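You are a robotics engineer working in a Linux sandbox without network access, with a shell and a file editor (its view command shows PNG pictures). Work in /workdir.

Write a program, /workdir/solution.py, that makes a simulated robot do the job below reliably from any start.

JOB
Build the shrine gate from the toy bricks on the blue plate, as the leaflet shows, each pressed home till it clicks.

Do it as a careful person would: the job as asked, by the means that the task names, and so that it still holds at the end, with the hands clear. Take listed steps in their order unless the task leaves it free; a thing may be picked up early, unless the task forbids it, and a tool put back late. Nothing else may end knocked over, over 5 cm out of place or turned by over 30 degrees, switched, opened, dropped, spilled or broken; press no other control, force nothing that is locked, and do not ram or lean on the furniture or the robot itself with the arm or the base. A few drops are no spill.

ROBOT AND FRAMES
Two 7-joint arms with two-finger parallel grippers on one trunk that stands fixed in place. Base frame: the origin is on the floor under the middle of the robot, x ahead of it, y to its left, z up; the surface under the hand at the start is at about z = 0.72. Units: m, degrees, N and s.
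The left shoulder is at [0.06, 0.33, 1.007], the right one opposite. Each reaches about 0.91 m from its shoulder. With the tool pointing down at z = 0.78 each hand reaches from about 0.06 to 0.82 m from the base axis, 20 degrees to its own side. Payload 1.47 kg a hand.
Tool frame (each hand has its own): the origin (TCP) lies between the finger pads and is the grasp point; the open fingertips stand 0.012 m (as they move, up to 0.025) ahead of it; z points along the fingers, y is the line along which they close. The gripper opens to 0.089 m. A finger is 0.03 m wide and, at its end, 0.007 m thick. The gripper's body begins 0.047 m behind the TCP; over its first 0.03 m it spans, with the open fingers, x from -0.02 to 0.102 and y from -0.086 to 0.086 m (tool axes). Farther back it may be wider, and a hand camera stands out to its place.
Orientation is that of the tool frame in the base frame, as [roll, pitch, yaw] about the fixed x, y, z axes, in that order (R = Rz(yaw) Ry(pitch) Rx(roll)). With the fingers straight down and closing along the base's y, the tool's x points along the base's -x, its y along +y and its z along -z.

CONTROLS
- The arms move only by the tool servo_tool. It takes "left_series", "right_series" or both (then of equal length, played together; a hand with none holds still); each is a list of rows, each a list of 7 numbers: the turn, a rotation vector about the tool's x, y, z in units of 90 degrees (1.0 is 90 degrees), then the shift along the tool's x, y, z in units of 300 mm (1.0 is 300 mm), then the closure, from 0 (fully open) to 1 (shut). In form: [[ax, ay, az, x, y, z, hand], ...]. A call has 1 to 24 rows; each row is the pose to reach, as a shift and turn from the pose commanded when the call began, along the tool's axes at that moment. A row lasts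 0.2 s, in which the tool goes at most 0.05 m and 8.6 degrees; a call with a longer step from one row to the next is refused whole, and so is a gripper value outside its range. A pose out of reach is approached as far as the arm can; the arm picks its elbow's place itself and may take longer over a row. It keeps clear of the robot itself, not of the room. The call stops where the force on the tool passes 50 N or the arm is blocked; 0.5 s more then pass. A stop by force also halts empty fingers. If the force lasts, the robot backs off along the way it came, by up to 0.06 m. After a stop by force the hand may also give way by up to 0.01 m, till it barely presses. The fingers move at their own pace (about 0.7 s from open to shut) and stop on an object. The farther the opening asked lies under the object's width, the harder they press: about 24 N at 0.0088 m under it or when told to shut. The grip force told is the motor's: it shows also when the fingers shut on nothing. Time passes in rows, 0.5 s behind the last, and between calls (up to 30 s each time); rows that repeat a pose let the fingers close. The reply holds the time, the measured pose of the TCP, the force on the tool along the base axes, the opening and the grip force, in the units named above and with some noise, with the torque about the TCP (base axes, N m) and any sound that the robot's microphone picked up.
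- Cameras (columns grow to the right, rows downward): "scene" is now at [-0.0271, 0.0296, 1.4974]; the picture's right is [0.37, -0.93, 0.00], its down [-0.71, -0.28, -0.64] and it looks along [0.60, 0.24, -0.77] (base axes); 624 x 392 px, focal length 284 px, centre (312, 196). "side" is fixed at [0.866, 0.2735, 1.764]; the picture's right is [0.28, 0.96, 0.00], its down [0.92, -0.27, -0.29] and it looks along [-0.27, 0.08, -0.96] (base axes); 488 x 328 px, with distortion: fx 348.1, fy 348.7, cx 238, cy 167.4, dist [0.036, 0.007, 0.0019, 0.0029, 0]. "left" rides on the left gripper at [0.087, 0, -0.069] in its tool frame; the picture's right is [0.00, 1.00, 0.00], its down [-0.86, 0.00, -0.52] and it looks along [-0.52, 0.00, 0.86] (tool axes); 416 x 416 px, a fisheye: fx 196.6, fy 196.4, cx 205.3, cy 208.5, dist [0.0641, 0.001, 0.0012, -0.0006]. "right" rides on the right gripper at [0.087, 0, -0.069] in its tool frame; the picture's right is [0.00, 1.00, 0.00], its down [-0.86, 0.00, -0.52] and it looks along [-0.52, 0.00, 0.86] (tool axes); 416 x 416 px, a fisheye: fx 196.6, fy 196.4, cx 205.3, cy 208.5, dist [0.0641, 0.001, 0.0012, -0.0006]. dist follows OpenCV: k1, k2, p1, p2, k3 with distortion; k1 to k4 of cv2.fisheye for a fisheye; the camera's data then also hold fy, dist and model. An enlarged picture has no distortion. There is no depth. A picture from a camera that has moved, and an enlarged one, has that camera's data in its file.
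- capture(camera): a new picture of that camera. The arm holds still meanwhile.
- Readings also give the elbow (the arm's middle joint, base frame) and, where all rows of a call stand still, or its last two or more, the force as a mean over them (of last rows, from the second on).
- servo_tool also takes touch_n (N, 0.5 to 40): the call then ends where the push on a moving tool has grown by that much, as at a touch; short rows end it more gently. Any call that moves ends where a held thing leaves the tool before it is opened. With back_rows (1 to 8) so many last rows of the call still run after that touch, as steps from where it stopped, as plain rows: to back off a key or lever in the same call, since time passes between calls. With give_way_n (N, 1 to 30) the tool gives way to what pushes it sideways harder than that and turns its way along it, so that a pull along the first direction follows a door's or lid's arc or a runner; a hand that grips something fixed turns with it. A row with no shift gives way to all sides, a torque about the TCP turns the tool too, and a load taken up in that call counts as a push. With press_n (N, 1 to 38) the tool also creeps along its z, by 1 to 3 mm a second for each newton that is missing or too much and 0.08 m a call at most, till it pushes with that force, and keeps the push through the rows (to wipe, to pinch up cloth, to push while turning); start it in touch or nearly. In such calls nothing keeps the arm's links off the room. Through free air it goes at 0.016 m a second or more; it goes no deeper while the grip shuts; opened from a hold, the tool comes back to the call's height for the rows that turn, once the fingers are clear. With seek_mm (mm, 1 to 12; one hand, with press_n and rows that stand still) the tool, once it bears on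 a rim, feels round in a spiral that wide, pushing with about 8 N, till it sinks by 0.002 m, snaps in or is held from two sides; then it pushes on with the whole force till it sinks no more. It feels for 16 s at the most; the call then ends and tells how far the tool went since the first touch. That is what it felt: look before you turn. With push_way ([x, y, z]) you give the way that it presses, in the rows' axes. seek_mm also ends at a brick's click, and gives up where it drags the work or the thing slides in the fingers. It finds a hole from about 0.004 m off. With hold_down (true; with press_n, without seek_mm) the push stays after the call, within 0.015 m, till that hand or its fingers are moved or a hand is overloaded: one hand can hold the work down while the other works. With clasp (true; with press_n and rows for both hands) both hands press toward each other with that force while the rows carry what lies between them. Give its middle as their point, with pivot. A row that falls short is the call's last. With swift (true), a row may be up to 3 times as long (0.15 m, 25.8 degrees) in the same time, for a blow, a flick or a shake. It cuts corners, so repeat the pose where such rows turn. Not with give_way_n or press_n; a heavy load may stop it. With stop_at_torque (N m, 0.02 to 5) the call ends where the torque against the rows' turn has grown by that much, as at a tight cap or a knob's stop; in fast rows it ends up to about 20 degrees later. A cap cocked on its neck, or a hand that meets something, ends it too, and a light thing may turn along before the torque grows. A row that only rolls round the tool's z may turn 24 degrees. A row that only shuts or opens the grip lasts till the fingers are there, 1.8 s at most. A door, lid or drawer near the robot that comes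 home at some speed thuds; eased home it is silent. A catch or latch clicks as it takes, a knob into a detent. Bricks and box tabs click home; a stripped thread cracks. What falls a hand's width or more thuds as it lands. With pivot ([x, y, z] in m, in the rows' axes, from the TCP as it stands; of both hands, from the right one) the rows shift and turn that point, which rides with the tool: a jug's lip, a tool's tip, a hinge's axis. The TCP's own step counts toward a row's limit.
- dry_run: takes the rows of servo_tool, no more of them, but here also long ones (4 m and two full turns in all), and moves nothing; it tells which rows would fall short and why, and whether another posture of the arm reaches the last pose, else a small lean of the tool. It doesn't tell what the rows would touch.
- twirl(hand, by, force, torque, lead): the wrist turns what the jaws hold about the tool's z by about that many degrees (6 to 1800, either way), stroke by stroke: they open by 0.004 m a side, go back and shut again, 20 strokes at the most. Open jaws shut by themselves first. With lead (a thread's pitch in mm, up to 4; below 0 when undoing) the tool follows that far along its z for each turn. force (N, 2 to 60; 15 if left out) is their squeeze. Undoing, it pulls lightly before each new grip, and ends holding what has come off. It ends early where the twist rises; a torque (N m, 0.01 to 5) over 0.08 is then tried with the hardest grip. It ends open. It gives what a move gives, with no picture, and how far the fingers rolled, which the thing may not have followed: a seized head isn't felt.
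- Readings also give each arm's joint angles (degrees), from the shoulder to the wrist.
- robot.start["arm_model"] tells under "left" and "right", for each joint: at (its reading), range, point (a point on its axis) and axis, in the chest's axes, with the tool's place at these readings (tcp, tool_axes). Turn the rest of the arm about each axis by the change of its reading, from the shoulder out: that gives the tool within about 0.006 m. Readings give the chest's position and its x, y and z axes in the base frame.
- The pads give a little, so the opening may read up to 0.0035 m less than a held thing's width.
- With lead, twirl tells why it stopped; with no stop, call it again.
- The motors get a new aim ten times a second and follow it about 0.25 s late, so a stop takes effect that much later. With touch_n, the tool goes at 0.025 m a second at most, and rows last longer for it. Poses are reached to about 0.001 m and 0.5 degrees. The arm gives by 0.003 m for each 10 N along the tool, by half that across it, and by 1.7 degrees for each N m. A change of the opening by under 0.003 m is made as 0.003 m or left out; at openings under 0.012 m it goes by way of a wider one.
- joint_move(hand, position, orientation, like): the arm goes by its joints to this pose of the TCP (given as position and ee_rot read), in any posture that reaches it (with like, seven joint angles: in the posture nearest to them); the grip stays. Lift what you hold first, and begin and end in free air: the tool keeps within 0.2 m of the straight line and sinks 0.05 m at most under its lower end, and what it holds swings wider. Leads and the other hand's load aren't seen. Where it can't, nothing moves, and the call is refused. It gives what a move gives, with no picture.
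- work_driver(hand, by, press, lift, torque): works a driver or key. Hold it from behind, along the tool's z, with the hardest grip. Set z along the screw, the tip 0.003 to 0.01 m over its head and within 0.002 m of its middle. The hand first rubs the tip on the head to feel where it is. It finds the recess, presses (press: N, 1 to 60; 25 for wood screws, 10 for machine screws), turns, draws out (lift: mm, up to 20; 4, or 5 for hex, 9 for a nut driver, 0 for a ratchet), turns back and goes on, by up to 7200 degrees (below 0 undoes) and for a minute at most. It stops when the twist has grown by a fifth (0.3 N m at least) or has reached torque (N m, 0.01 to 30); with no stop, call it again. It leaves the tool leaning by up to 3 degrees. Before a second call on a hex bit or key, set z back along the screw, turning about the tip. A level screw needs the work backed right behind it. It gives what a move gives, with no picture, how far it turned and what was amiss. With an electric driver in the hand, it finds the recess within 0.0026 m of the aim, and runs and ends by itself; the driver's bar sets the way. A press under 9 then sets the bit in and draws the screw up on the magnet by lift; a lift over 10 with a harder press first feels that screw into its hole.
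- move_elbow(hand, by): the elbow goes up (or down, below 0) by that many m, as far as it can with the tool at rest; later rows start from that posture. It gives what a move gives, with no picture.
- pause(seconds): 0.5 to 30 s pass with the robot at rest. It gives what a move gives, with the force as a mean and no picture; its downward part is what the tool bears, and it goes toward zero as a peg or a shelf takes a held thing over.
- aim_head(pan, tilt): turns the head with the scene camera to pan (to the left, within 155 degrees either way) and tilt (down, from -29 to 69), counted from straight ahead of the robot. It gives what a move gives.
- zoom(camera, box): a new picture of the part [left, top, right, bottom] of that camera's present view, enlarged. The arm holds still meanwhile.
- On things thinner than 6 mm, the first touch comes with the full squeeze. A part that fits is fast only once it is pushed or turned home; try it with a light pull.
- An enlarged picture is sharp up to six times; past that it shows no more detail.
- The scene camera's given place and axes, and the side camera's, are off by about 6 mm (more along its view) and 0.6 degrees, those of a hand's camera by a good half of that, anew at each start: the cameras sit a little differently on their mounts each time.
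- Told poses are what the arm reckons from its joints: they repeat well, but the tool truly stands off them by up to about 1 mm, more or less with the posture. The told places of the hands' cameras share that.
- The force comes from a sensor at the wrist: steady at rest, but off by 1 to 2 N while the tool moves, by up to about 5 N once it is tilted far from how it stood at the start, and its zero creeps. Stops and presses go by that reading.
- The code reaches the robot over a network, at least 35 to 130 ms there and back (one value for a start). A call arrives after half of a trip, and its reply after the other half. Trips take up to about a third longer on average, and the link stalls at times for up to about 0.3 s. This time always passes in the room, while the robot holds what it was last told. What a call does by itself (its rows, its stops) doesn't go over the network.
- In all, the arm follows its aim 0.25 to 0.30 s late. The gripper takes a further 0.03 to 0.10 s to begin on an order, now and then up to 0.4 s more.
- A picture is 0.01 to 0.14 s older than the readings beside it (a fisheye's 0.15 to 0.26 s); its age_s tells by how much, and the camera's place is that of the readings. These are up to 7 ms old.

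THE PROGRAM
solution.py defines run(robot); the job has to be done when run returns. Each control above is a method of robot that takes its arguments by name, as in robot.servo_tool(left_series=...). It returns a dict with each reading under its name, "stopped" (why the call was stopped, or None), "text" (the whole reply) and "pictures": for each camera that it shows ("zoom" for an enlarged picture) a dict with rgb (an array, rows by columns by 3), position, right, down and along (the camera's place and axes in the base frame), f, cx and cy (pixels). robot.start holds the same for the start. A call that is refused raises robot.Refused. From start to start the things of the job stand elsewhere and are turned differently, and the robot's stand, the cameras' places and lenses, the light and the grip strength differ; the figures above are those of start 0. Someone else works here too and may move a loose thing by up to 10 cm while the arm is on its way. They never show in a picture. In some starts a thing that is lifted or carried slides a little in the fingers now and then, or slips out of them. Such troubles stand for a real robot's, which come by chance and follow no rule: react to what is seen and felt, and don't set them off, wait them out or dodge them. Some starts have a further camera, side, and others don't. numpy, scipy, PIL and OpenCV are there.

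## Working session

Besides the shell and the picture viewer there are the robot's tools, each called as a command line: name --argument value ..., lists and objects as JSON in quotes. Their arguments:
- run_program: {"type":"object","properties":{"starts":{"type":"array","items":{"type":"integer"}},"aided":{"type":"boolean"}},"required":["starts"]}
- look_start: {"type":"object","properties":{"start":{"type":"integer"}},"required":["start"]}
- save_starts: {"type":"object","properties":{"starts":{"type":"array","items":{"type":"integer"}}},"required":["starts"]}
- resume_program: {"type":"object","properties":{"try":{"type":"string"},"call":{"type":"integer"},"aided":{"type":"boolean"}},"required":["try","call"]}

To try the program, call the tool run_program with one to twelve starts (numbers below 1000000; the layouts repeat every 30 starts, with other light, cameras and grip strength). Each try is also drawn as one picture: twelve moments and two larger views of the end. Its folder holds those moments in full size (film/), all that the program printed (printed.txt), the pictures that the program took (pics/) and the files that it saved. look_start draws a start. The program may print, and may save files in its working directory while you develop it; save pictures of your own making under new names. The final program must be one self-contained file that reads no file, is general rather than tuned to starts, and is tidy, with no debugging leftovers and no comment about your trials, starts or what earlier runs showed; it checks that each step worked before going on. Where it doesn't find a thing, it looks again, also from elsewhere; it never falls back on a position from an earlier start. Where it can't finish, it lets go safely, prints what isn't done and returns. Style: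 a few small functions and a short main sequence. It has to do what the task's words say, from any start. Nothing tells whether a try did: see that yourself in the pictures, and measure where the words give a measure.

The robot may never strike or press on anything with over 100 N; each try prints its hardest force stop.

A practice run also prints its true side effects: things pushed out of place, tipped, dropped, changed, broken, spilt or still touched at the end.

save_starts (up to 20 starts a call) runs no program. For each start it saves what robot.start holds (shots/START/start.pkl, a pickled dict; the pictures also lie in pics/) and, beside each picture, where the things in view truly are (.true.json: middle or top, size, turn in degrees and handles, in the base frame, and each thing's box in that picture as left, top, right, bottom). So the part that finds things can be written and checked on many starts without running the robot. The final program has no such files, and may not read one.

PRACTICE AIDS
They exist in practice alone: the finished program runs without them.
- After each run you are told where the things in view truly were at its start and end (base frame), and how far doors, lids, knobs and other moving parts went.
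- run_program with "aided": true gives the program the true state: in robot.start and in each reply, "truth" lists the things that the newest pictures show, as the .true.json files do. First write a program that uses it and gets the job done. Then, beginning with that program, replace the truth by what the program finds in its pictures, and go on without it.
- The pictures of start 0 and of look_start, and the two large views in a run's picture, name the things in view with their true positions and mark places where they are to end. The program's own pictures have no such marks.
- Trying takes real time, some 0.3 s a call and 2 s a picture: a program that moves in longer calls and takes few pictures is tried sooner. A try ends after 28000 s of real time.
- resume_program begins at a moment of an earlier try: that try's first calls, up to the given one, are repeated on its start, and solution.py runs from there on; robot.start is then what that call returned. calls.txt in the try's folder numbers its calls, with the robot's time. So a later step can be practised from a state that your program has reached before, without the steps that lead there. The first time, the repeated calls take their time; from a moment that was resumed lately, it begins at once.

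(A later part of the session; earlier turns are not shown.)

```bash
cd /workdir && cat src/f_build.py
```

```text
# ---------------------------------------------------------------- the job

LOOKOUTS = (((0.58, 24, 1.03), (0.58, 0, 1.03), (0.58, -24, 1.03)), ((0.52, 33, 1.07), (0.6, 7, 1.0), (0.52, -31, 1.07)))


class Builder:
    def __init__(self, robot):
        self.robot, self.arm, self.scene = robot, Arm(robot, "left"), Scene()
        self.eye, self.held, self.opening, self.lookouts = Eye(robot, self.arm), None, FULL_OPENING, LOOKOUTS

    def get_ready(self):
        """Take the right arm out of the way and lift the left hand over the leaflet."""
        right = Arm(self.robot, "right")
        right.move(raised(right.tcp, 1.08 - right.tcp[2, 3]))
        polar = to_polar(right.aim, right.shoulder)
        right.move(from_polar(np.r_[polar[0], -6 * DEG, polar[2:]], right.shoulder))
        self.arm.move(raised(self.arm.tcp, 1.1 - self.arm.tcp[2, 3]))
        self.arm.move(from_polar((0.52, 15 * DEG, 1.1, 90 * DEG * np.sign(to_polar(self.arm.tcp)[3]), 0, 0)))

    def travel(self, target):
        """Go to a pose over everything on the table."""
        if self.scene.base is not None:
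            load = (hand(self.opening) + self.held.model if self.held else hand(self.opening)).points[::3]
            for stop in route(self.scene, self.arm.aim, target, load):
                self.arm.move(stop)
        self.arm.move(target, settle=3)

    def overview(self, place=None):
        """Wide pictures from three lookouts, and enlarged ones of the table or of one place."""
        views = []
        for radius, bearing, height in self.lookouts[0][::1 if azimuth(self.arm.tcp[:3, 3]) > 0 else -1]:
            self.travel(from_polar((radius, bearing * DEG, height, 0, 0, -12 * DEG)))
            if self.arm.closure:
                self.open(FULL_OPENING)
            area = (grid((0.46, 0.8), 0.33 + 0.5 * bearing * DEG + spread(0.18, 0.18), [TABLE]) if place is None
                    else place + grid((-0.09, 0.09), (-0.09, 0.09), [0]))
            views += [self.eye.wide(), self.eye.look_at(area, 0)]
        return views

    def calibrate(self):
        """Look at the base plate from far and near to learn how the camera really sits; then find the pieces."""
        views = self.overview()
        self.scene.find_base(views, 0)
        sightings, base = views[1::2], self.scene.base
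        for swivel in (-70 * DEG, 70 * DEG):
            tool = from_polar((min(0.66, norm(base[:2, 3] - SHOULDER[:2])), azimuth(base[:3, 3]), 0.85, swivel, 0, 0))
            self.arm.move(tool, settle=2)
            self.arm.note(self.robot.move_elbow(hand="left", by=0.2))
            self.arm.move(tool, settle=2)
            sightings.append(self.eye.look_at(apply(base, BASE.model.points)))
        fits = [(view, *match_on_table([view], BASE.model, base, 0.012, spread(2 * DEG, DEG), FREE)) for view in sightings]
        good = [(view, fit) for view, score, fit in fits if score > SURE]
        if len(good) < 3 or self.eye.calibrate(good, base) > 2.5:
            raise Setback("the pictures of the base plate do not agree")
        for view in views:
            view.pose = view.told @ self.eye.mount
        self.survey(views)

    def survey(self, views):
        """Find the base plate and the standing pieces, then look closely at whatever else has a missing piece's colour."""
        scene = self.scene
        scene.find_base(views)
        scene.find_pieces(views)
        for colour in COLOURS[2:6]:
            while kinds := [kind for kind in LOOSE_KINDS if kind.colour == colour and scene.lacking(kind)]:
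                place = scene.trace_of(views[::2], colour)
                if place is None or not scene.add_fallen(self.overview(place), kinds, place):
                    break

    def open(self, opening):
        self.opening = opening
        self.arm.grip(opening)

    def check_hold(self):
        if self.arm.width < 0.004:
            name, self.held = self.held.kind.name, None
            raise Setback(f"the {name} is not in the fingers")

    def pick(self, grasp):
        """Look at the piece from close by, take it and lift it."""
        arm, piece, stand = self.arm, grasp.piece, level(*grasp.piece.pose[:2, 3], TABLE)
        self.open(grasp.opening)
        self.travel(grasp.tool @ pose((0, 0, -0.05)))
        view = self.eye.look_at(piece.model.points, 25)
        view.blockers += self.scene.solids_near(piece.pose[:3, 3], but=piece)
        score, found = match_closely([view], piece.model.at(inv(stand)), stand, 0.006, spread(4 * DEG, 4 * DEG))
        if score < (SURE if piece.standing else LIKELY):
            raise Setback(f"the {piece.kind.name} is not where it was seen")
        tool = found @ inv(stand) @ grasp.tool
        arm.move(tool @ pose((0, 0, -0.03)))
        if arm.approach(tool, touch=4, stride=0.004) and norm(arm.tcp[:3, 3] - tool[:3, 3]) > 0.003:
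            raise Setback("a finger met something on the way down")
        short = raised(tool, arm.tcp[2, 3] - tool[2, 3])
        arm.grip(0)
        self.scene.loose.remove(piece)
        self.held = Piece(piece.kind, inv(short) @ tool @ grasp.held.pose)
        self.check_hold()
        arm.move(raised(arm.aim, 0.05))
        self.check_hold()

    def put_down(self):
        arm, held = self.arm, self.held
        tool = free_spot(self.scene, held, self.opening, arm.aim)
        self.travel(raised(tool, 0.035))
        self.check_hold()
        arm.approach(raised(tool, -0.003), touch=3.5)
        self.scene.loose.append(Piece(held.kind, arm.tcp @ held.pose).levelled())
        self.held = None
        self.open(self.opening)
        arm.move(arm.aim @ pose((0, 0, -0.05)))

    def fetch(self, step):
        """Get a piece for this step into the hand. First stand up what has fallen, and move what is too far or hemmed in."""
        scene = self.scene
        for _ in range(6):
            wanted = [piece for piece in scene.loose if piece.kind is step.kind]
            grasp = grasp_to_fetch(scene, [piece for piece in scene.loose if not piece.standing])
            if not grasp and (direct := grasp_to_build(scene, wanted, step)):
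                return self.pick(direct)
            neighbours = [piece for piece in scene.loose if piece not in wanted and any(
                clearance(other.pose, other.kind.model.solids, piece.model.points) < 0.025 for other in wanted)]
            grasp = grasp or grasp_to_fetch(scene, wanted) or grasp_to_fetch(scene, neighbours)
            if not grasp:
                break
            self.pick(grasp)
            self.put_down()
            if not grasp.piece.standing:
                self.survey(self.overview())
        raise Setback(f"no {step.kind.name} is in sight that can be gripped")

    def seating_pose(self, step):
        """The tool's pose that seats the held piece, the way round that keeps the fingers off its neighbour."""
        seat, count = self.scene.base @ step.seat, step.kind.symmetry
        tools = [seat @ level(0, 0, 0, 2 * np.pi * turn / count) @ inv(self.held.pose) for turn in range(count)]
        return min((tool for tool in tools if abs(tool[:3, 0] @ seat[:3, 0]) > 0.7), key=lambda tool:
                   abs(to_polar(tool)[3] - to_polar(self.arm.aim)[3]) - 3000 * step.beside * (inv(seat) @ tool)[0, 3])

    def sight(self, reach, *subjects):
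        """Measure where the piece is in the fingers and where the gate stands, in a picture of it with each subject."""
        scene, model, tool = self.scene, self.held.model, self.arm.tcp
        self.check_hold()
        views = [self.eye.look_at(np.r_[apply(tool, model.points), apply(scene.base, subject.points)], 20)
                 for subject in subjects]
        score, found = match_in_hand(views, model, tool)
        if score < LIKELY:
            raise Setback(f"the {self.held.kind.name} does not sit in the fingers as it should")
        self.held.pose = inv(tool) @ found @ self.held.pose
        for view in views:
            view.blockers += model.at(found).solids
        scene.follow_base(views, reach)

    def hover(self, step):
        """Bring the held piece close over its seat; tell whether it has touched the studs."""
        arm, scene = self.arm, self.scene
        self.travel(raised(self.seating_pose(step), 0.045))
        self.sight(0.008, scene.gate)
        tool = pose(scene.base[:3, 0] * np.sign(step.along) * 0.0012 * step.beside) @ self.seating_pose(step)
        arm.move(raised(tool, 0.03))
        touched = arm.approach(raised(tool, 0.009), touch=3.5, stride=0.003, settle=2)
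        if touched:
            if arm.tcp[2, 3] > tool[2, 3] + 0.014:
                raise Setback(f"the {step.kind.name} met something over its seat")
            arm.move(raised(arm.aim, 0.004), settle=2)
        return touched

    def press_on(self, step, nudge=0.0, jam=np.inf):
        """Lower the held piece onto its seat and press. Where it only rests on the studs, lift it again and tell False."""
        arm, tool = self.arm, self.seating_pose(step) @ pose((nudge, 0, 0))
        arm.move(raised(tool, 0.007))
        arm.approach(raised(tool, -0.002), touch=2, stride=0.001)
        self.check_hold()
        if arm.press(tool[2, 3], 31, jam):
            return True
        self.held.pose = pose((0, 0, arm.tcp[2, 3] - tool[2, 3] - STUD)) @ self.held.pose
        arm.move(raised(arm.aim, 0.004), settle=2)
        return False

    def set_on(self, step):
        """Press the held piece onto its studs, aiming anew after each miss.

        Once it has touched them the gate may hang on it, so it is then never carried off again.
        """
        touched = self.hover(step)
        for nudge in (0, 0, 0.0007, -0.0007, 0.0013, -0.0013):
            try:
                self.sight(0.002, self.scene.gate, step.kind.model.at(step.seat))
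            except Setback:
                if touched and self.held:
                    break
                raise
            if self.press_on(step, nudge, jam=0.0038):
                return
            touched = True
        self.press_on(step)

    def tamp(self, step):
        """Press on the piece's top with the shut fingertips till it clicks; tell whether it is home."""
        arm, kind, seat = self.arm, step.kind, self.scene.base @ step.seat
        yaw = yaw_of(seat) + np.pi * (seat[:3, 0] @ arm.aim[:3, 0] < 0)
        arm.grip(0)
        for share in (-1, 1, 0):
            along = -0.008 if kind.sloped else share * (kind.length - kind.width) / 3
            top = level(*apply(seat, (along, 0, kind.size[2] + tip_length(0))), yaw) @ DOWN
            self.travel(raised(top, 0.022))
            arm.approach(raised(top, -0.003), touch=2, stride=0.0015)
            arm.press(top[2, 3], 39)
            home = abs(arm.tcp[2, 3] - top[2, 3]) < 0.002
            arm.move(raised(top, 0.022))
            if home and arm.clicks > 0:
                break
        return home

    def build_in(self, step):
        arm, scene = self.arm, self.scene
        if (piece := scene.on_seat(step)) and self.tamp(step):
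            scene.loose.remove(piece)
        else:
            self.fetch(step)
            arm.clicks = 0
            self.set_on(step)
            self.held = None
            self.open(self.opening)
            arm.move(raised(arm.aim, 0.045))
            if arm.clicks < 1 and not self.tamp(step):
                raise Setback(f"the {step.kind.name} has not clicked home")
        scene.built.append(step)
        arm.clicks = 0

    def recover(self):
        """Empty the hand and look at the table anew, from other places than the last time."""
        self.lookouts = self.lookouts[::-1]
        if self.held and self.arm.width > 0.004:
            self.put_down()
        self.held = None
        self.survey(self.overview())

    def withdraw(self):
        """Leave the hand empty and well above the work."""
        with contextlib.suppress(Setback):
            if self.held:
                self.put_down()
        with contextlib.suppress(Setback):
            self.travel(from_polar((0.58, 0, 1.05, to_polar(self.arm.aim)[3], 0, 0)))


def persist(action, remedy, tries):
    """Do something; after a setback apply the remedy and do it again."""
    for attempt in range(tries):
        try:
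            if attempt:
                remedy()
            return action()
        except Setback as setback:
            print(f"Setback: {setback}.")
    raise Setback(f"gave up after {tries} tries")


def run(robot):
    builder = Builder(robot)
    try:
        builder.get_ready()
        persist(builder.calibrate, builder.recover, 3)
        for step in LEAFLET:
            persist(functools.partial(builder.build_in, step), builder.recover, 7)
        print("The shrine gate is built.")
    except Setback as setback:
        left = ", ".join(step.kind.name for step in LEAFLET if step not in builder.scene.built)
        print(f"Not done ({setback}). Still to be built in: {left}.")
    builder.withdraw()
```

```bash
cd /workdir && cat src/a_models.py src/b_vision.py
```

```text
"""Build the shrine gate from toy bricks with the left arm and its hand camera."""
import contextlib
import functools
import itertools
from dataclasses import dataclass

import cv2
import numpy as np
from scipy import ndimage
from scipy.optimize import least_squares
from scipy.spatial import cKDTree
from scipy.spatial.transform import Rotation

PITCH, BRICK, PLATE, STUD = 0.016, 0.0192, 0.0064, 0.0042
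STUD_RINGS, TUBE_RINGS = (0.0029, 0.0047), (0.0048, 0.0065)
ROUNDING = 0.00025
TABLE = 0.72
SHOULDER = np.array([0.06, 0.33, 1.007])
FULL_OPENING = 0.0887
DEG = np.pi / 180


class Setback(Exception):
    """A step did not work out."""


# ---------------------------------------------------------------- geometry

def pose(shift=(0, 0, 0), turn=(0, 0, 0)):
    matrix = np.eye(4)
    matrix[:3, :3] = Rotation.from_rotvec(turn).as_matrix()
    matrix[:3, 3] = shift
    return matrix


def level(x, y, z, yaw=0.0):
    return pose((x, y, z), (0, 0, yaw))


def raised(matrix, height):
    return pose((0, 0, height)) @ matrix


def apply(matrix, points):
    return np.asarray(points) @ matrix[:3, :3].T + matrix[:3, 3]


def turn_of(matrix):
    return Rotation.from_matrix(matrix[:3, :3]).as_rotvec()


def vector_of(matrix):
    return np.r_[matrix[:3, 3], turn_of(matrix)]


def yaw_of(matrix):
    return np.arctan2(matrix[1, 0], matrix[0, 0])


def wrap(angle):
    return (angle + np.pi) % (2 * np.pi) - np.pi


def spread(reach, step):
    count = int(round(reach / step))
    return np.arange(-count, count + 1) * step


def grid(*axes):
    return np.stack(np.meshgrid(*axes, indexing="ij"), -1).reshape(-1, len(axes))


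def best_of(scored):
    return max(scored, key=lambda item: item[0])


inv, norm = np.linalg.inv, np.linalg.norm
DOWN = pose(turn=(np.pi, 0, 0))
CUBE_TURNS = [pose(turn=turn) for turn in Rotation.create_group("O").as_rotvec()]


@dataclass
class Model:
    """Edge samples (straight ones and stud rings) and the convex solids that can hide them."""
    points: np.ndarray
    tangents: np.ndarray
    straight: np.ndarray
    solids: list

    def at(self, matrix):
        back = inv(matrix)
        return Model(apply(matrix, self.points), self.tangents @ matrix[:3, :3].T,
                     self.straight, [planes @ back for planes in self.solids])

    def __add__(self, other):
        return Model(np.r_[self.points, other.points], np.r_[self.tangents, other.tangents],
                     np.r_[self.straight, other.straight], self.solids + other.solids)


def prism(profile, low, high, spacing=0.002):
    """A convex x-z profile (counter-clockwise) drawn out along y from low to high."""
    lines, planes = [], [(0, -1, 0, low), (0, 1, 0, -high)]
    for (x0, z0), (x1, z1) in zip(profile, profile[1:] + profile[:1]):
        lines += [((x0, y, z0), (x1, y, z1)) for y in (low, high)]
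        lines.append(((x0, low, z0), (x0, high, z0)))
        normal = np.array([z1 - z0, 0, x0 - x1]) / np.hypot(z1 - z0, x0 - x1)
        planes.append((*normal, -normal @ (x0, 0, z0)))
    points, tangents = [], []
    for start, end in np.array(lines):
        count = max(1, int(norm(end - start) / spacing))
        points += [start + (end - start) * (k + 0.5) / count for k in range(count)]
        tangents += [(end - start) / norm(end - start)] * count
    return Model(np.array(points), np.array(tangents), np.ones(len(points), bool), [np.array(planes)])


def block(xs, ys, zs, spacing=0.002):
    return prism([(xs[0], zs[0]), (xs[1], zs[0]), (xs[1], zs[1]), (xs[0], zs[1])], *ys, spacing)


def rings(centres, radii):
    angles = (np.arange(12) + 0.5) * np.pi / 6
    out = np.c_[np.cos(angles), np.sin(angles), 0 * angles]
    points = np.concatenate([centre + radius * out for centre in centres for radius in radii])
    tangents = np.tile(np.cross((0, 0, 1), out), (len(centres) * len(radii), 1))
    return Model(points, tangents, np.zeros(len(points), bool), [])


class Kind:
    """A sort of piece. Its origin is the middle of its underside; a slope falls toward +x."""

    def __init__(self, name, colour, long, wide, height, sloped=False):
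        self.name, self.colour, self.height, self.sloped = name, colour, height, sloped
        self.length, self.width = long * PITCH, wide * PITCH
        self.size = np.array([self.length, self.width, height + STUD])
        self.symmetry = 1 if sloped else 4 if long == wide else 2
        x, y = self.length / 2 - ROUNDING, self.width / 2 - ROUNDING
        top = [(x, PLATE), (PITCH - x, height)] if sloped else [(x, height)]
        columns, rows = ((np.arange(count) - (count - 1) / 2) * PITCH for count in (long, wide))
        studs = rings(grid(columns[:1] if sloped else columns, rows, [height + STUD]), STUD_RINGS)
        tubes = rings(grid(columns[1:] - PITCH / 2, rows[1:] - PITCH / 2, [0]), TUBE_RINGS)
        self.model = prism([(-x, 0), (x, 0), *top, (-x, height)], -y, y) + studs + tubes


BASE = Kind("blue base plate", "blue", 10, 4, PLATE)
GREY = Kind("grey 2x2 brick", "grey", 2, 2, BRICK)
RED = Kind("red 2x2 brick", "red", 2, 2, BRICK)
YELLOW = Kind("yellow 2x2 brick", "yellow", 2, 2, BRICK)
TIE = Kind("red 2x8 plate", "red", 8, 2, PLATE)
LINTEL = Kind("red 2x8 brick", "red", 8, 2, BRICK)
RIDGE = Kind("black 2x4 brick", "black", 4, 2, BRICK)
SLOPE = Kind("black 2x3 slope", "black", 3, 2, BRICK, sloped=True)
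LOOSE_KINDS = (GREY, RED, YELLOW, TIE, LINTEL, RIDGE, SLOPE)


@dataclass(eq=False)
class Step:
    """One piece of the leaflet: how many studs along the base plate it sits, and on how many bricks and plates."""
    kind: Kind
    along: float
    bricks: int
    plates: int
    beside: bool = False

    @property
    def seat(self):
        return level(self.along * PITCH, 0, self.bricks * BRICK + self.plates * PLATE, np.pi * (self.along < 0))


LEAFLET = [
    Step(GREY, 2, 0, 1), Step(GREY, -2, 0, 1),
    Step(RED, 2, 1, 1), Step(RED, -2, 1, 1),
    Step(RED, 2, 2, 1), Step(RED, -2, 2, 1),
    Step(TIE, 0, 3, 1),
    Step(YELLOW, 0, 3, 2),
    Step(RED, 2, 3, 2, beside=True), Step(RED, -2, 3, 2, beside=True),
    Step(LINTEL, 0, 4, 2),
    Step(RIDGE, 0, 5, 2),
    Step(SLOPE, 3.5, 5, 2, beside=True), Step(SLOPE, -3.5, 5, 2, beside=True),
]


def tip_length(opening):
    """How far the fingertips stand ahead of the TCP: they swing on links as they close."""
    return np.sqrt(0.055 ** 2 - (opening / 2 - 0.009) ** 2) - 0.030


GRIPPER_BODY = block((-0.039, 0.039), (-0.05, 0.05), (-0.15, -0.047), 0.012)
HAND_BULK = (GRIPPER_BODY + block((0.04, 0.102), (-0.025, 0.025), (-0.12, -0.047), 0.012)
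             + block((-0.05, 0.05), (-0.05, 0.05), (-0.26, -0.15), 0.025))


def fingers(opening):
    """Both fingers with their links, in the tool frame."""
    tip, inner = tip_length(opening), opening / 2
    finger = (block((-0.0155, 0.0155), (inner, inner + 0.0075), (tip - 0.016, tip), 0.005)
              + block((-0.0155, 0.0155), (inner, inner + 0.013), (tip - 0.036, tip - 0.016), 0.005)
              + block((-0.018, 0.018), (inner, inner + 0.022), (tip - 0.052, tip - 0.036), 0.008)
              + block((-0.02, 0.02), (inner, inner + 0.042), (-0.09, tip - 0.052), 0.008))
    return finger + finger.at(level(0, 0, 0, np.pi))

# ---------------------------------------------------------------- vision

COLOURS = ("wood", "blue", "red", "yellow", "black", "grey", "other")


def colour_labels(rgb):
    """Index into COLOURS for each pixel, judged against the table's wood in the same picture."""
    rgb = cv2.GaussianBlur(rgb, (0, 0), 0.7) + 6
    red, green, blue = rgb.transpose(2, 0, 1)
    wood = (green > 60) & (green < red * 1.02) & (green > red * 0.72) & (blue > green * 0.45) & (blue < green * 0.82)
    table = np.median(rgb[wood], 0) if wood.mean() > 0.02 else np.array([156.0, 136, 90])
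    red, light, blue = np.log(rgb / table).transpose(2, 0, 1)
    warm, cold = red - light, blue - light
    tests = [cold > 0.72, warm + 0.45 * cold > 0.27, (cold < -0.26) & (light > -0.8), light < -0.65,
             (cold > 0.3) & (light < 0.12), (cold > 0.25) | (warm < -0.2)]
    return np.select(tests, range(1, len(COLOURS)), 0)


def hidden(points, eye, solids):
    """Which points have one of the convex solids between them and the eye."""
    covered = np.zeros(len(points), bool)
    for planes in solids:
        start = planes[:, :3] @ points.T + planes[:, 3:] + 0.0002
        rate = (planes[:, :3] @ eye + planes[:, 3] + 0.0002)[:, None] - start
        cross = -start / np.where(abs(rate) < 1e-12, 1e-12, rate)
        covered |= np.where(rate < 0, cross, 0).max(0, initial=0) < np.where(rate >= 0, cross, 1).min(0, initial=1)
    return covered


def camera_pose(picture):
    axes = np.array([picture["right"], picture["down"], picture["along"]]).T
    return pose(picture["position"], Rotation.from_matrix(axes).as_rotvec())


def through_lens(lens, local):
    """Pixels of points given in the camera's frame."""
    if lens.get("model") == "fisheye":
        radius = np.maximum(norm(local[..., :2], axis=-1, keepdims=True), 1e-9)
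        angle = np.arctan2(radius, local[..., 2:])
        flat = local[..., :2] / radius * angle * np.polyval([*lens["dist"][::-1], 1], angle ** 2)
    else:
        flat = local[..., :2] / np.maximum(local[..., 2:], 1e-3)
    return flat * (lens["f"], lens.get("fy", lens["f"])) + (lens["cx"], lens["cy"])


class View:
    """A picture of the hand camera, with its corrected pose and the solids that block it."""

    def __init__(self, picture, mount, blockers):
        self.lens, self.blockers, self.tensors = picture, blockers, {}
        self.rgb = np.asarray(picture["rgb"], np.float32)
        self.fisheye = picture.get("model") == "fisheye"
        self.told = camera_pose(picture)
        self.pose = self.told @ mount

    @property
    def eye(self):
        return self.pose[:3, 3]

    def project(self, points):
        return through_lens(self.lens, (points - self.eye) @ self.pose[:3, :3])

    def scale(self, point):
        """Pixels per metre at a point."""
        return self.lens["f"] / (norm(point - self.eye) if self.fisheye else (point - self.eye) @ self.pose[:3, 2])

    def sees(self, points, solids=()):
        pixels, size = self.project(points), np.array(self.rgb.shape[1::-1])
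        seen = ((pixels > 3) & (pixels < size - 4)).all(1)
        if self.fisheye:
            seen &= norm(pixels - size / 2, axis=1) < 0.52 * size[0]
        seen[seen] = ~hidden(points[seen], self.eye, [*self.blockers, *solids])
        return seen

    def read(self, image, pixels):
        column = np.clip(np.rint(pixels[..., 0]).astype(int), 0, image.shape[1] - 1)
        row = np.clip(np.rint(pixels[..., 1]).astype(int), 0, image.shape[0] - 1)
        return image[row, column]

    def edges(self, model):
        """The visible edge samples of a placed model: their mask, pixels and normals in the picture."""
        seen = self.sees(model.points, model.solids)
        pixels = self.project(model.points[seen])
        along = self.project(model.points[seen] + 1e-4 * model.tangents[seen]) - pixels
        return seen, pixels, along[:, ::-1] * (1, -1) / np.maximum(norm(along, axis=1, keepdims=True), 1e-9)

    def contrast(self, pixels, normals, blur):
        """How clearly (0 to 1) the picture shows an edge across these normals."""
        blur = max(0.7, round(blur * 2) / 2)
        if blur not in self.tensors:
            smooth = cv2.GaussianBlur(np.sqrt(self.rgb + 10) * 20 * blur, (0, 0), blur)
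            down, right = np.gradient(smooth, axis=(0, 1))
            self.tensors[blur] = np.dstack([(right * right).sum(2), (right * down).sum(2), (down * down).sum(2)])
        tensor, (x, y) = self.read(self.tensors[blur], pixels), normals.T
        across = np.maximum(tensor[..., 0] * x * x + 2 * tensor[..., 1] * x * y + tensor[..., 2] * y * y, 0)
        strength = np.maximum(np.sqrt(across) - np.sqrt(abs(tensor[..., 0] + tensor[..., 2] - across)), 0)
        return strength / (strength + 5)

    def nearest_edge(self, pixels, normals, window):
        """Offset along each normal to the best edge within the window, and that edge's strength."""
        offsets = spread(window + 1, 0.5)
        line = pixels[:, None] + normals[:, None] * offsets[:, None]
        side = normals[:, None, ::-1] * (1, -1)
        profile = sum(cv2.remap(self.rgb, (line + k * side).astype(np.float32), None, cv2.INTER_CUBIC,
                                borderMode=cv2.BORDER_REPLICATE) for k in (-1, 0, 1)) / 3
        slope = norm(profile[:, 2:] - profile[:, :-2], axis=2)
        before, middle, after = slope[:, :-2], slope[:, 1:-1], slope[:, 2:]
        peaks = middle * ((middle >= before) & (middle >= after))
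        best = np.arange(len(pixels)), np.argmax(peaks * np.exp(-(offsets[2:-2] / window) ** 2), 1)
        bend = np.minimum(before[best] - 2 * middle[best] + after[best], -1e-6)
        return offsets[2:-2][best[1]] + np.clip((before[best] - after[best]) / bend / 4, -0.25, 0.25), peaks[best]


def search(views, model, guesses, shifts, blur):
    """For each guess the shift that lays the model's edges best on the pictures, best first."""
    found = []
    for guess in guesses:
        placed, total, count = model.at(guess), np.zeros(len(shifts)), 10
        for view in views:
            seen, _, normals = view.edges(placed)
            some = np.arange(seen.sum())[::1 + seen.sum() // 400]
            weights = np.where(model.straight[seen][some], 1, 0.3)
            pixels = view.project(placed.points[seen][some] + shifts[:, None])
            total += view.contrast(pixels, normals[some], blur * view.scale(guess[:3, 3])) @ weights
            count += weights.sum()
        found.append((total.max() / count, pose(shifts[total.argmax()]) @ guess))
    return [matrix for _, matrix in sorted(found, key=lambda item: -item[0])]


def refine(views, model, start, slack, anchor=None):
    """Fit a pose to the edges. slack: how far it may leave the anchor, in m and rad along its own axes."""
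    anchor = start if anchor is None else anchor
    state, slack = vector_of(inv(anchor) @ start), np.array(slack)
    for reach in (0.0014, 0.001, 0.0007, 0.0005, 0.0003):
        sights = [(view, *view.edges(model.at(anchor @ pose(state[:3], state[3:])))) for view in views]
        sights = [(view, model.points[seen], normals) for view, seen, _, normals in sights if seen.any()]
        for _ in range(3):
            poses = [anchor @ pose(s[:3], s[3:]) for s in state + np.r_[np.zeros((1, 6)), np.eye(6) * 1e-5]]
            normal, pull = np.diag(slack ** -2), -state / slack ** 2
            for view, points, normals in sights:
                pixels, *nudged = view.project(np.array([apply(matrix, points) for matrix in poses]))
                window = max(1.5, reach * view.scale(apply(poses[0], points.mean(0))))
                miss, strength = view.nearest_edge(pixels, normals, window)
                rates = ((nudged - pixels) * normals).sum(2) / 1e-5
                weight = strength ** 2 / (strength ** 2 + 36) / (1 + (miss / (0.35 * window)) ** 2)
                normal, pull = normal + (rates * weight) @ rates.T, pull + rates @ (weight * miss)
            state = state + np.linalg.solve(normal, pull)
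    return anchor @ pose(state[:3], state[3:])


def support(views, model, matrix):
    """The share of the model's visible edges that the pictures confirm."""
    placed, hits = model.at(matrix), [np.zeros(10)]
    for view in views:
        seen, pixels, normals = view.edges(placed)
        if seen.any():
            near = max(0.7, 0.00025 * view.scale(placed.points[seen].mean(0)))
            miss, strength = view.nearest_edge(pixels, normals, 2.5 * near)
            hits.append((abs(miss) < near) * strength ** 2 / (strength ** 2 + 25))
    return np.concatenate(hits).mean()


def best_fit(views, model, starts, slack, anchor=None):
    """The best of the fits from several starts, as (support, pose)."""
    fits = [refine(views, model, start, slack, anchor) for start in starts]
    return best_of((support(views, model, fit), fit) for fit in fits)


def polish(views, model, fit, slack, anchor=None):
    """Fit again from all around, since the rings of the studs allow false fits close to the true one."""
    nudges = np.array([(0, 0), (1, 0), (-1, 0), (0, 1), (0, -1)]) * 0.0013
    return best_fit(views, model, [fit @ level(*nudge, 0) for nudge in nudges], slack, anchor)


ON_TABLE = (0.01, 0.01, 0.0004, 0.15 * DEG, 0.15 * DEG, 10 * DEG)
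NEAR = (0.01, 0.01, 0.00001, 0.003 * DEG, 0.003 * DEG, 10 * DEG)
FREE = (0.01, 0.01, 0.01, 2 * DEG, 2 * DEG, 10 * DEG)
ANYHOW = (0.005, 0.005, 0.005, 8 * DEG, 8 * DEG, 8 * DEG)
IN_HAND = (0.004, 0.001, 0.00001, 0.03 * DEG, 0.3 * DEG, 0.3 * DEG)
SLID = (0.004, 0.001, 0.003, 0.03 * DEG, 0.5 * DEG, 0.3 * DEG)


def match_on_table(views, model, guess, reach, turns, slack=ON_TABLE, keep=1):
    """Search coarsely around a level pose, fit the best few turns and return the winner as (support, pose)."""
    steps, guesses = spread(reach, 0.002), [guess @ level(0, 0, 0, turn) for turn in turns]
    return best_fit(views, model, search(views, model, guesses, grid(steps, steps, [0]), 0.001)[:keep], slack)


def match_closely(views, model, guess, reach, turns):
    return polish(views, model, match_on_table(views, model, guess, reach, turns, NEAR)[1], NEAR)


def match_in_hand(views, model, tool):
    """Fit a model given in the tool's frame. Its height stays as it is, unless it has clearly slid in the fingers."""
    steps, guesses = spread(0.008, 0.001), [tool @ pose(turn=(0, pitch, 0)) for pitch in spread(8 * DEG, 4 * DEG)]
    starts = search(views, model, guesses, grid(steps, [0], steps) @ tool[:3, :3].T, 0.0006)[:3]
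    fit = best_fit(views, model, [tool, *starts], SLID, tool)[1]
    return polish(views, model, fit, SLID if abs(fit[2, 3] - tool[2, 3]) > 0.0009 else IN_HAND, tool)
```

```bash
cd /workdir && cat src/d_scene.py src/e_plan.py
```

```text
# ---------------------------------------------------------------- what lies where

CELL, VOXEL = 0.0025, 0.003
MAP_X, MAP_Y = np.arange(0.25, 1.0, CELL), np.arange(-0.25, 0.92, CELL)
CELLS = grid(MAP_X, MAP_Y, [TABLE + 0.008])
SURE, LIKELY = 0.5, 0.35
HEADROOM = TABLE + 0.29


@dataclass(eq=False)
class Piece:
    kind: Kind
    pose: np.ndarray

    @property
    def model(self):
        return self.kind.model.at(self.pose)

    @property
    def standing(self):
        """Whether it stands studs up on the bare table."""
        return self.pose[2, 2] > np.cos(3 * DEG) and abs(self.pose[2, 3] - TABLE) < 0.0025

    def levelled(self):
        return Piece(self.kind, level(*self.pose[:2, 3], TABLE, yaw_of(self.pose)))


def colour_map(views):
    """The colour of each cell of the table, as the wide views agree on it. Large things count as "other"."""
    votes = np.zeros((len(COLOURS), len(CELLS)))
    for view in views:
        if view.fisheye:
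            seen = np.flatnonzero(view.sees(CELLS))
            votes[view.read(colour_labels(view.rgb), view.project(CELLS[seen])), seen] += 1
    votes = votes.reshape(-1, len(MAP_X), len(MAP_Y))
    votes[-1] += ~votes.any(0)
    thing = (votes[0] <= 0.25 * votes.sum(0)) | (votes[1:4].max(0) >= 0.5 * votes.sum(0))
    glare_proof = np.array([0, 4, 4, 4, 2, 1, 0.7])[:, None, None]
    colours = np.array(COLOURS)[(ndimage.uniform_filter(votes * thing, (1, 5, 5)) * glare_proof).argmax(0) * thing]
    colours[ndimage.binary_opening(ndimage.binary_fill_holes(thing), np.ones((41, 41)))] = "other"
    return colours


def base_guess(colours):
    """The level pose in which the outline of the base plate covers most blue and least table."""
    blue = np.select([colours == "blue", colours == "wood", colours == "other"], [1, -0.5, 0], 0.2)
    offsets, found = spread(0.09, CELL), []
    for yaw in np.arange(0, np.pi, 3 * DEG):
        inside = (abs(apply(level(0, 0, 0, -yaw), grid(offsets, offsets, [0]))) < BASE.size / 2).all(1)
        cover = cv2.filter2D(blue, -1, inside.reshape(len(offsets), -1) / inside.sum())
        found.append((cover.max(), level(*CELLS[cover.argmax(), :2], TABLE, yaw)))
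    return best_of(found)[1]


def patches(colours, colour):
    """The patches of a colour that have table around them, as (level pose, length, width)."""
    labels, count = ndimage.label(ndimage.binary_opening(colours == colour, np.ones((3, 3))))
    for index in range(1, count + 1):
        patch = labels == index
        if 0.0005 < patch.sum() * CELL ** 2 < 0.02:
            around = cv2.dilate(patch.astype(np.uint8), np.ones((11, 11))) > patch
            middle, sides, angle = cv2.minAreaRect(CELLS[patch.ravel(), :2].astype(np.float32))
            if (colours[around] == "wood").mean() > 0.3 and norm(middle - SHOULDER[:2]) < 0.92:
                yaw = angle * DEG + np.pi / 2 * (sides[1] > sides[0])
                yield level(*middle, TABLE, yaw), max(sides) + CELL, min(sides) + CELL


def identify(views, colour, place, length, width):
    """The standing piece that explains a coloured patch best, as (support, piece)."""
    fits = [(0, None)]
    for kind in LOOSE_KINDS:
        if kind.colour == colour and -0.015 < length - kind.length < 0.026 and -0.012 < width - kind.width < 0.02:
            ends = (0, 180) if kind.sloped else (0,)
            turns = np.arange(0, 90, 10) if kind.symmetry == 4 else grid(ends, spread(8, 4)).sum(1)
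            score, fit = match_on_table(views, kind.model, place, 0.01, turns * DEG, keep=1 + 2 * kind.sloped)
            fits.append((score, Piece(kind, fit)))
    return best_of(fits)


def footprint(model, margin):
    """The cells of the map under a placed model."""
    corners = np.rint((model.points[:, 1::-1] - (MAP_Y[0], MAP_X[0])) / CELL).astype(np.int32)
    mask = cv2.fillConvexPoly(np.zeros((len(MAP_X), len(MAP_Y)), np.uint8), cv2.convexHull(corners), 1)
    return cv2.dilate(mask, np.ones((2 * round(margin / CELL) + 1,) * 2)) > 0


def evidence(views, colour, known, points):
    """For each point: the views that show this colour there, unexplained by known pieces, less those that show table."""
    total = np.zeros(len(points))
    for view in views:
        labels = colour_labels(view.rgb)
        votes = (labels == COLOURS.index(colour)) - 1.0 * (labels == 0)
        for piece in known:
            if piece.kind.colour == colour:
                outline = cv2.convexHull(np.rint(view.project(piece.model.points)).astype(np.int32))
                cv2.polylines(cv2.fillConvexPoly(votes, outline, 0), [outline], True, 0, 3)
        votes[[0, -1]] = votes[:, [0, -1]] = 0
        votes = view.read(votes, view.project(points))
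        votes[votes > 0] = view.sees(points[votes > 0])
        total += votes
    for piece in known:
        total[(abs(apply(inv(piece.pose), points) - (0, 0, piece.kind.size[2] / 2)) < piece.kind.size / 2 - 0.001).all(1)] = -3
    return np.where(points[:, 2] < TABLE - 0.001, -3, total)


def attitudes(kind):
    """Turns in which a fallen piece may lie: on any face, at any yaw, level or leaning."""
    heading = {1: np.positive, 2: np.abs, 4: np.zeros_like}[kind.symmetry]
    faces = {(*np.rint(turn[:3, 2]), *np.rint(heading(turn[:3, 0]))): turn for turn in CUBE_TURNS}.values()
    step = 10 * DEG if kind.length < 0.07 else 6 * DEG
    leans = [pose(turn=lean) for lean in grid(spread(0.6, step * 1.2), spread(0.6, step * 1.2), [0]) if norm(lean) < 0.66]
    return [level(0, 0, 0, yaw) @ lean @ face for face in faces for lean in leans for yaw in np.arange(0, 1.55, step)]


def fit_fallen(views, kind, known, place):
    """The pose of a piece that lies anyhow near that place, as (support, piece)."""
    axis, middle = spread(norm(kind.size) / 2 + 0.024, VOXEL), pose((0, 0, -kind.size[2] / 2))
    volume = evidence(views, kind.colour, known, place + grid(axis, axis, axis))
    strides = np.array([len(axis) ** 2, len(axis), 1]) / VOXEL
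    shifts = grid(*[spread(0.018, VOXEL)] * 3)
    starts, body = np.rint(shifts @ strides).astype(int) + len(volume) // 2, kind.model.points[kind.model.straight][::4]
    guesses = []
    for turn in attitudes(kind):
        cells = np.rint(np.rint(apply(turn @ middle, body) * 0.92 / VOXEL) * VOXEL @ strides).astype(int)
        cover = volume[starts[:, None] + cells].mean(1) - 10 * shifts[:, 2]
        guesses.append((cover.max(), pose(place + shifts[cover.argmax()]) @ turn @ middle))
    guesses = [guess for _, guess in sorted(guesses, key=lambda item: -item[0])[:700]]
    starts = search(views, kind.model, guesses, grid(*[spread(0.004, 0.002)] * 3), 0.0012)[:16]
    score, fit = best_fit(views, kind.model, [refine(views, kind.model, start, ANYHOW) for start in starts], ANYHOW)
    return score, Piece(kind, fit)


class Scene:
    """The base plate with what is built on it, the loose pieces and the room around other things."""

    def __init__(self):
        self.base, self.built, self.loose, self.room = None, [], [], None

    @property
    def gate(self):
        return sum((step.kind.model.at(step.seat) for step in self.built), BASE.model)

    @property
    def pieces(self):
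        return [Piece(BASE, self.base), *(Piece(step.kind, self.base @ step.seat) for step in self.built), *self.loose]

    def lacking(self, kind):
        """How many pieces of that kind are neither built in nor found."""
        return sum(step.kind is kind for step in LEAFLET) - sum(piece.kind is kind for piece in self.pieces)

    def find_base(self, views, least=0.4):
        """Find the base plate, and map the room around the leaflet and other large things."""
        colours = colour_map(views)
        large = ndimage.binary_opening(colours == "other", np.ones((21, 21)))
        self.room = (ndimage.distance_transform_edt(~large) - ndimage.distance_transform_edt(large)) * CELL
        score, base = match_on_table(views, self.gate, base_guess(colours), 0.02, spread(8 * DEG, 2 * DEG))
        if score < least:
            raise Setback("the blue plate is not in sight")
        same_way = self.base is None or base[:3, 0] @ self.base[:3, 0] > 0
        self.base = level(*base[:2, 3], TABLE, yaw_of(base) + np.pi * (not same_way))

    def follow_base(self, views, reach):
        """Fit the gate anew to close pictures. After a wide search, no other row of studs may fit better."""
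        score, base = match_closely(views, self.gate, self.base, reach, [0])
        shifts = np.array([(-2, 0), (2, 0), (0, -1), (0, 1)] if reach > 0.005 else []) * PITCH
        if score < max([SURE] + [support(views, self.gate, base @ level(*shift, 0)) - 0.02 for shift in shifts]):
            raise Setback("the base plate is not where it was seen")
        self.base = level(*base[:2, 3], TABLE, yaw_of(base))

    def on_seat(self, step):
        """The loose piece that has come to rest right on this step's studs, or None."""
        for piece in self.loose:
            off = inv(self.base @ step.seat) @ piece.pose
            turn = wrap(step.kind.symmetry * yaw_of(off)) / step.kind.symmetry
            if piece.kind is step.kind and norm(off[:3, 3] * (1, 1, 0.4)) < 0.0035 and norm((turn, *off[:2, 2])) < 8 * DEG:
                return piece
        return None

    def find_pieces(self, views):
        """Find the pieces that stand free on the table."""
        gate, self.loose = self.gate.at(self.base), []
        for view in views:
            view.blockers += gate.solids
        colours = colour_map(views)
        colours[footprint(gate, 0.003)] = "wood"
        fits = [identify(views, colour, *patch) for colour in COLOURS[2:6] for patch in patches(colours, colour)]
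        for score, piece in sorted(fits, key=lambda item: -item[0]):
            if score > SURE and self.lacking(piece.kind):
                self.loose.append(piece.levelled())

    def trace_of(self, views, colour):
        """Where the views show something of that colour that is not accounted for, or None."""
        axes = np.arange(0.3, 0.98, 0.006), np.arange(-0.2, 0.88, 0.006), np.arange(TABLE + 0.002, 0.9, 0.006)
        points = grid(*axes)
        votes = np.maximum(evidence(views, colour, self.pieces, points), 0) ** 2 * (self.room_at(points) > 0)
        votes = ndimage.uniform_filter(votes.reshape([len(axis) for axis in axes]), (5, 5, 3))
        blobs = ndimage.label(votes > 0.4 * votes.max())[0].ravel()
        blob = points[blobs == blobs[votes.argmax()]]
        return (blob.min(0) + blob.max(0)) / 2 if votes.max() > 0.8 else None

    def add_fallen(self, views, kinds, place):
        """Fit a piece of one of these kinds to what lies at that place; tell whether one was found."""
        for view in views:
            view.blockers += self.solids_near(place)
        score, piece = best_of(fit_fallen(views, kind, self.pieces, place) for kind in kinds)
        if score > LIKELY:
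            self.loose.append(piece.levelled() if piece.standing else piece)
        return score > LIKELY

    def solids_near(self, place, but=None):
        return [solid for piece in self.pieces for solid in piece.model.solids
                if piece is not but and norm(piece.pose[:2, 3] - place[:2]) < 0.15]

    def obstacles(self, but=None):
        return np.concatenate([piece.model.points[::2] for piece in self.pieces if piece is not but])

    def gaps_at(self, points):
        """Piece by piece: the height of its top, and its distance from each of the points, seen from above."""
        clouds = [piece.model.points for piece in self.pieces]
        return (np.array([[cloud[:, 2].max()] for cloud in clouds]),
                np.array([cKDTree(cloud[:, :2]).query(points[:, :2], distance_upper_bound=0.15)[0] for cloud in clouds]))

    def room_at(self, points):
        """Distance from the points, seen from above, to the leaflet, the toy box and what is unseen; below 0 inside."""
        index = (points[:, :2] - (MAP_X[0], MAP_Y[0])) / CELL
        return np.where(points[:, 2] > HEADROOM, 1, ndimage.map_coordinates(self.room, index.T, order=1, mode="nearest"))

# ---------------------------------------------------------------- planning grasps and ways

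PLAY = 0.010


@dataclass
class Grasp:
    """A pose of the tool and its opening for taking a piece, and how the piece then sits in the tool's frame."""
    piece: Piece
    tool: np.ndarray
    opening: float
    held: Piece


@functools.cache
def hand(opening):
    return HAND_BULK + fingers(opening)


def cheapest(options, further_cost):
    """Of (cost, option) pairs, the option whose cost and further cost add up to least, or None."""
    least, best = np.inf, None
    for cost, option in sorted(options, key=lambda item: item[0]):
        if cost < least and (total := cost + further_cost(option)) < least:
            least, best = total, option
    return best


def clearance(tool, solids, points):
    local = apply(inv(tool), points[norm(points[:, :2] - tool[:2, 3], axis=1) < 0.2])
    return min((local @ planes[:, :3].T + planes[:, 3]).max(1).min(initial=1) for planes in solids)


def crowding(scene, tool, opening, others):
    """The cost of sliding the hand into that pose: infinite where it does not reach or would touch something."""
    if not reachable(tool):
        return np.inf
    points = apply(tool, hand(opening).points)
    room = scene.room_at(points).min()
    if points[:, 2].min() < TABLE + 0.0005 or room < -0.045:
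        return np.inf
    gap = min(clearance(tool @ pose((0, 0, -back)), hand(opening).solids, others) for back in (0, 0.025, 0.05))
    cost = 1000 * max(0, 0.008 - gap) + 300 * max(0, 0.015 - room) + (to_polar(tool)[3] / (90 * DEG)) ** 4
    return cost if gap > 0.002 else np.inf


def grasp_at(piece, spot, width, tip_height, roll=0.0, pitch=0.0):
    """A grasp across the y of a spot on the piece's lowest face, with the lowest fingertip that high over it."""
    opening, pivot = round(width + PLAY, 4), spot @ level(0, 0, tip_height + 0.0115) @ DOWN
    rolled, pitched = pose(turn=(roll, 0, 0)), pose(turn=(0, pitch, 0))
    down = (rolled @ pitched)[2, :3]
    lowest = abs(down) @ (0.0155, opening / 2 + 0.007, tip_length(opening))
    pitched = pitched @ pose((0, 0, (0.0115 - lowest) / down[2]))
    return Grasp(piece, pivot @ rolled @ pitched, opening, Piece(piece.kind, inv(pivot @ pitched) @ piece.pose))


def building_grasps(piece, step):
    """Upright grasps from which the piece can be pressed onto its seat, with the fingers off its neighbour."""
    kind = piece.kind
    tip_height = 0.001 if kind.height < BRICK else 0.005 if kind.sloped else 0.007
    alongs = [-0.006] if kind.sloped else [-0.002, 0.002] if step.beside else [0]
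    for along, quarter in itertools.product(alongs, range(0, 4, 1 if kind.symmetry == 4 else 2)):
        yield grasp_at(piece, piece.pose @ level(0, 0, 0, quarter * np.pi / 2) @ level(along, 0, 0), kind.width, tip_height)


def fetching_grasps(piece):
    """Grasps of a piece that lies anyhow, leaning if need be, as (cost, maker of the grasp)."""
    kind = piece.kind
    middle = piece.pose @ pose((0, 0, kind.size[2] / 2))
    for turn in sorted(CUBE_TURNS, key=lambda turn: -(middle @ turn)[2, 2])[:4]:
        long, wide, high = abs(kind.size @ turn[:3, :3])
        if wide > (kind.width + 0.001 if turn[2, 2] > 0.5 else FULL_OPENING - PLAY):
            continue
        tip_heights = {max(0.0015, high - 0.03), max(0.003, high - 0.02), max(0.003, high - 0.015)}
        rolls = spread(2 if high < BRICK else 22, 2) if piece.standing else spread(16, 8)
        for along, tip_height, roll, pitch in itertools.product(
                spread(max(0, long / 2 - 0.018), PITCH), tip_heights, rolls, range(-30, 61, 5)):
            spot = (along - 0.006 * kind.sloped * turn[0, 0], 0, -high / 2)
            cost = abs(pitch) / 10 + abs(roll) / 3 + 60 * abs(along) + 100 * tip_height
            yield cost, functools.partial(grasp_at, piece, middle @ turn @ pose(spot), wide, tip_height, roll * DEG, pitch * DEG)


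@functools.cache
def ways_up(kind):
    """Rows of a cost and an up-direction in which a piece may be let go: on a face, or tilted so that it drops onto it."""
    found = []
    for turn in CUBE_TURNS:
        long, _, high = abs(kind.size @ turn[:3, :3])
        for tilt in np.arange(0, np.arctan2(long, high) - 12 * DEG, 4 * DEG):
            cost = 12 * (1 - turn[2, 2]) + 300 * (high - kind.size[2]) + 5 * tilt
            found.append((cost, *apply(turn, (np.sin(tilt), 0, np.cos(tilt)))))
    return np.array(found)


def landing(held, opening):
    """The best way to set the held piece on the table, studs up if it can be done, as (cost, the tool's pose)."""
    ways = ways_up(held.kind)
    ups = ways[:, 1:] @ held.pose[:3, :3].T
    lowest, leans = (held.model.points @ ups.T).min(0), np.arccos(np.clip(-ups[:, 2], -1, 1))
    clear = ((hand(opening).points @ ups.T).min(0) > lowest + 0.0005) & (leans < 75 * DEG)
    best = np.argmin(ways[:, 0] + 2 * leans ** 2 + 100 * ~clear)
    turn = np.cross(ups[best], (0, 0, -1)) / np.sinc(leans[best] / np.pi)
    return ways[best, 0] + 2 * leans[best] ** 2 + 100 * ~clear[best], level(0, 0, TABLE - lowest[best]) @ DOWN @ pose(turn=turn)


def grasp_to_build(scene, pieces, step):
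    """The best grasp of one of these pieces for building it in, or None."""
    options = [(10 * norm(piece.pose[:2, 3] - scene.base[:2, 3]), grasp)
               for piece in pieces if piece.standing for grasp in building_grasps(piece, step)]
    return cheapest(options, lambda grasp: crowding(scene, grasp.tool, grasp.opening, scene.obstacles(but=grasp.piece)))


def grasp_to_fetch(scene, pieces):
    """The best grasp of one of these pieces for standing it in a better place, or None."""
    others = {piece: scene.obstacles(but=piece) for piece in pieces}

    def further_cost(make):
        grasp = make()
        cost = crowding(scene, grasp.tool, grasp.opening, others[grasp.piece])
        if cost == np.inf or clearance(np.eye(4), HAND_BULK.solids, grasp.held.model.points) < 0.004:
            return np.inf
        return cost + landing(grasp.held, grasp.opening)[0]

    make = cheapest([option for piece in pieces for option in fetching_grasps(piece)], further_cost)
    return make and make()


def free_spot(scene, held, opening, tool):
    """A pose of the tool that sets the held piece down, not far from the tool's present one, with room around it."""
    rest, others = landing(held, opening)[1], scene.obstacles()
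    targets = np.array([level(*SHOULDER[:2], 0, bearing) @ level(radius, 0, 0, swivel) @ rest for radius, bearing, swivel
                        in grid(np.arange(0.47, 0.66, 0.02), spread(51 * DEG, 3 * DEG), spread(120 * DEG, 30 * DEG))])
    outline = held.model.points[held.model.straight][::12]
    points = np.concatenate([apply(target, outline) for target in targets])
    tops, gaps = scene.gaps_at(points)
    cramped = (300 * np.maximum(0, 0.03 + 0.4 * (tops - TABLE) - gaps).max(0)
               + 150 * np.maximum(0, 0.08 - scene.room_at(points))).reshape(len(targets), -1).max(1)
    costs = cramped + 8 * norm(targets[:, :2, 3] - tool[:2, 3], axis=1) - targets[:, :3, 0] @ tool[:3, 0]
    target = cheapest(zip(costs, targets), lambda target: crowding(scene, target, opening, others))
    if target is None:
        raise Setback(f"there is no room to set the {held.kind.name} down")
    return target


def route(scene, start, end, load):
    """Poses that take the hand and its load over the pieces and round the leaflet, no higher than need be."""
    first, last = to_polar(start), to_polar(end)

    def swept(*legs):
        tools = [from_polar(polar) for leg in legs for polar in np.linspace(*leg, 12)]
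        return np.concatenate([apply(tool, load) for tool in tools]), np.repeat([tool[2, 3] for tool in tools], len(load))

    def height(leg):
        points, heights = swept(leg)
        tops, gaps = scene.gaps_at(points)
        return (np.where(gaps < 0.025, tops, TABLE + BRICK).max(0) + 0.02 - points[:, 2] + heights).max()

    def tightness(middle):
        rooms = scene.room_at(swept((first, middle), (middle, last))[0]).reshape(24, -1).min(1)
        return np.maximum(0, 0.03 - rooms).sum()

    middle = min((np.r_[(first + last)[:3] / 2 + (bulge, 0, 0), (first + share * (last - first))[3:]]
                  for bulge in (0, 0.03, 0.06) for share in (0.5, 0, 1)), key=tightness)
    heights = height((first, middle)), height((middle, last))
    for polar, least in ((first, heights[0]), (middle, max(heights)), (last, heights[1])):
        polar[2] = max(polar[2], least)
    stops = map(from_polar, (first, middle, last) if norm(2 * middle - first - last) > 0.004 else (first, last))
    return [stop for stop in stops if min(norm(stop - start), norm(stop - end)) > 0.004]
```

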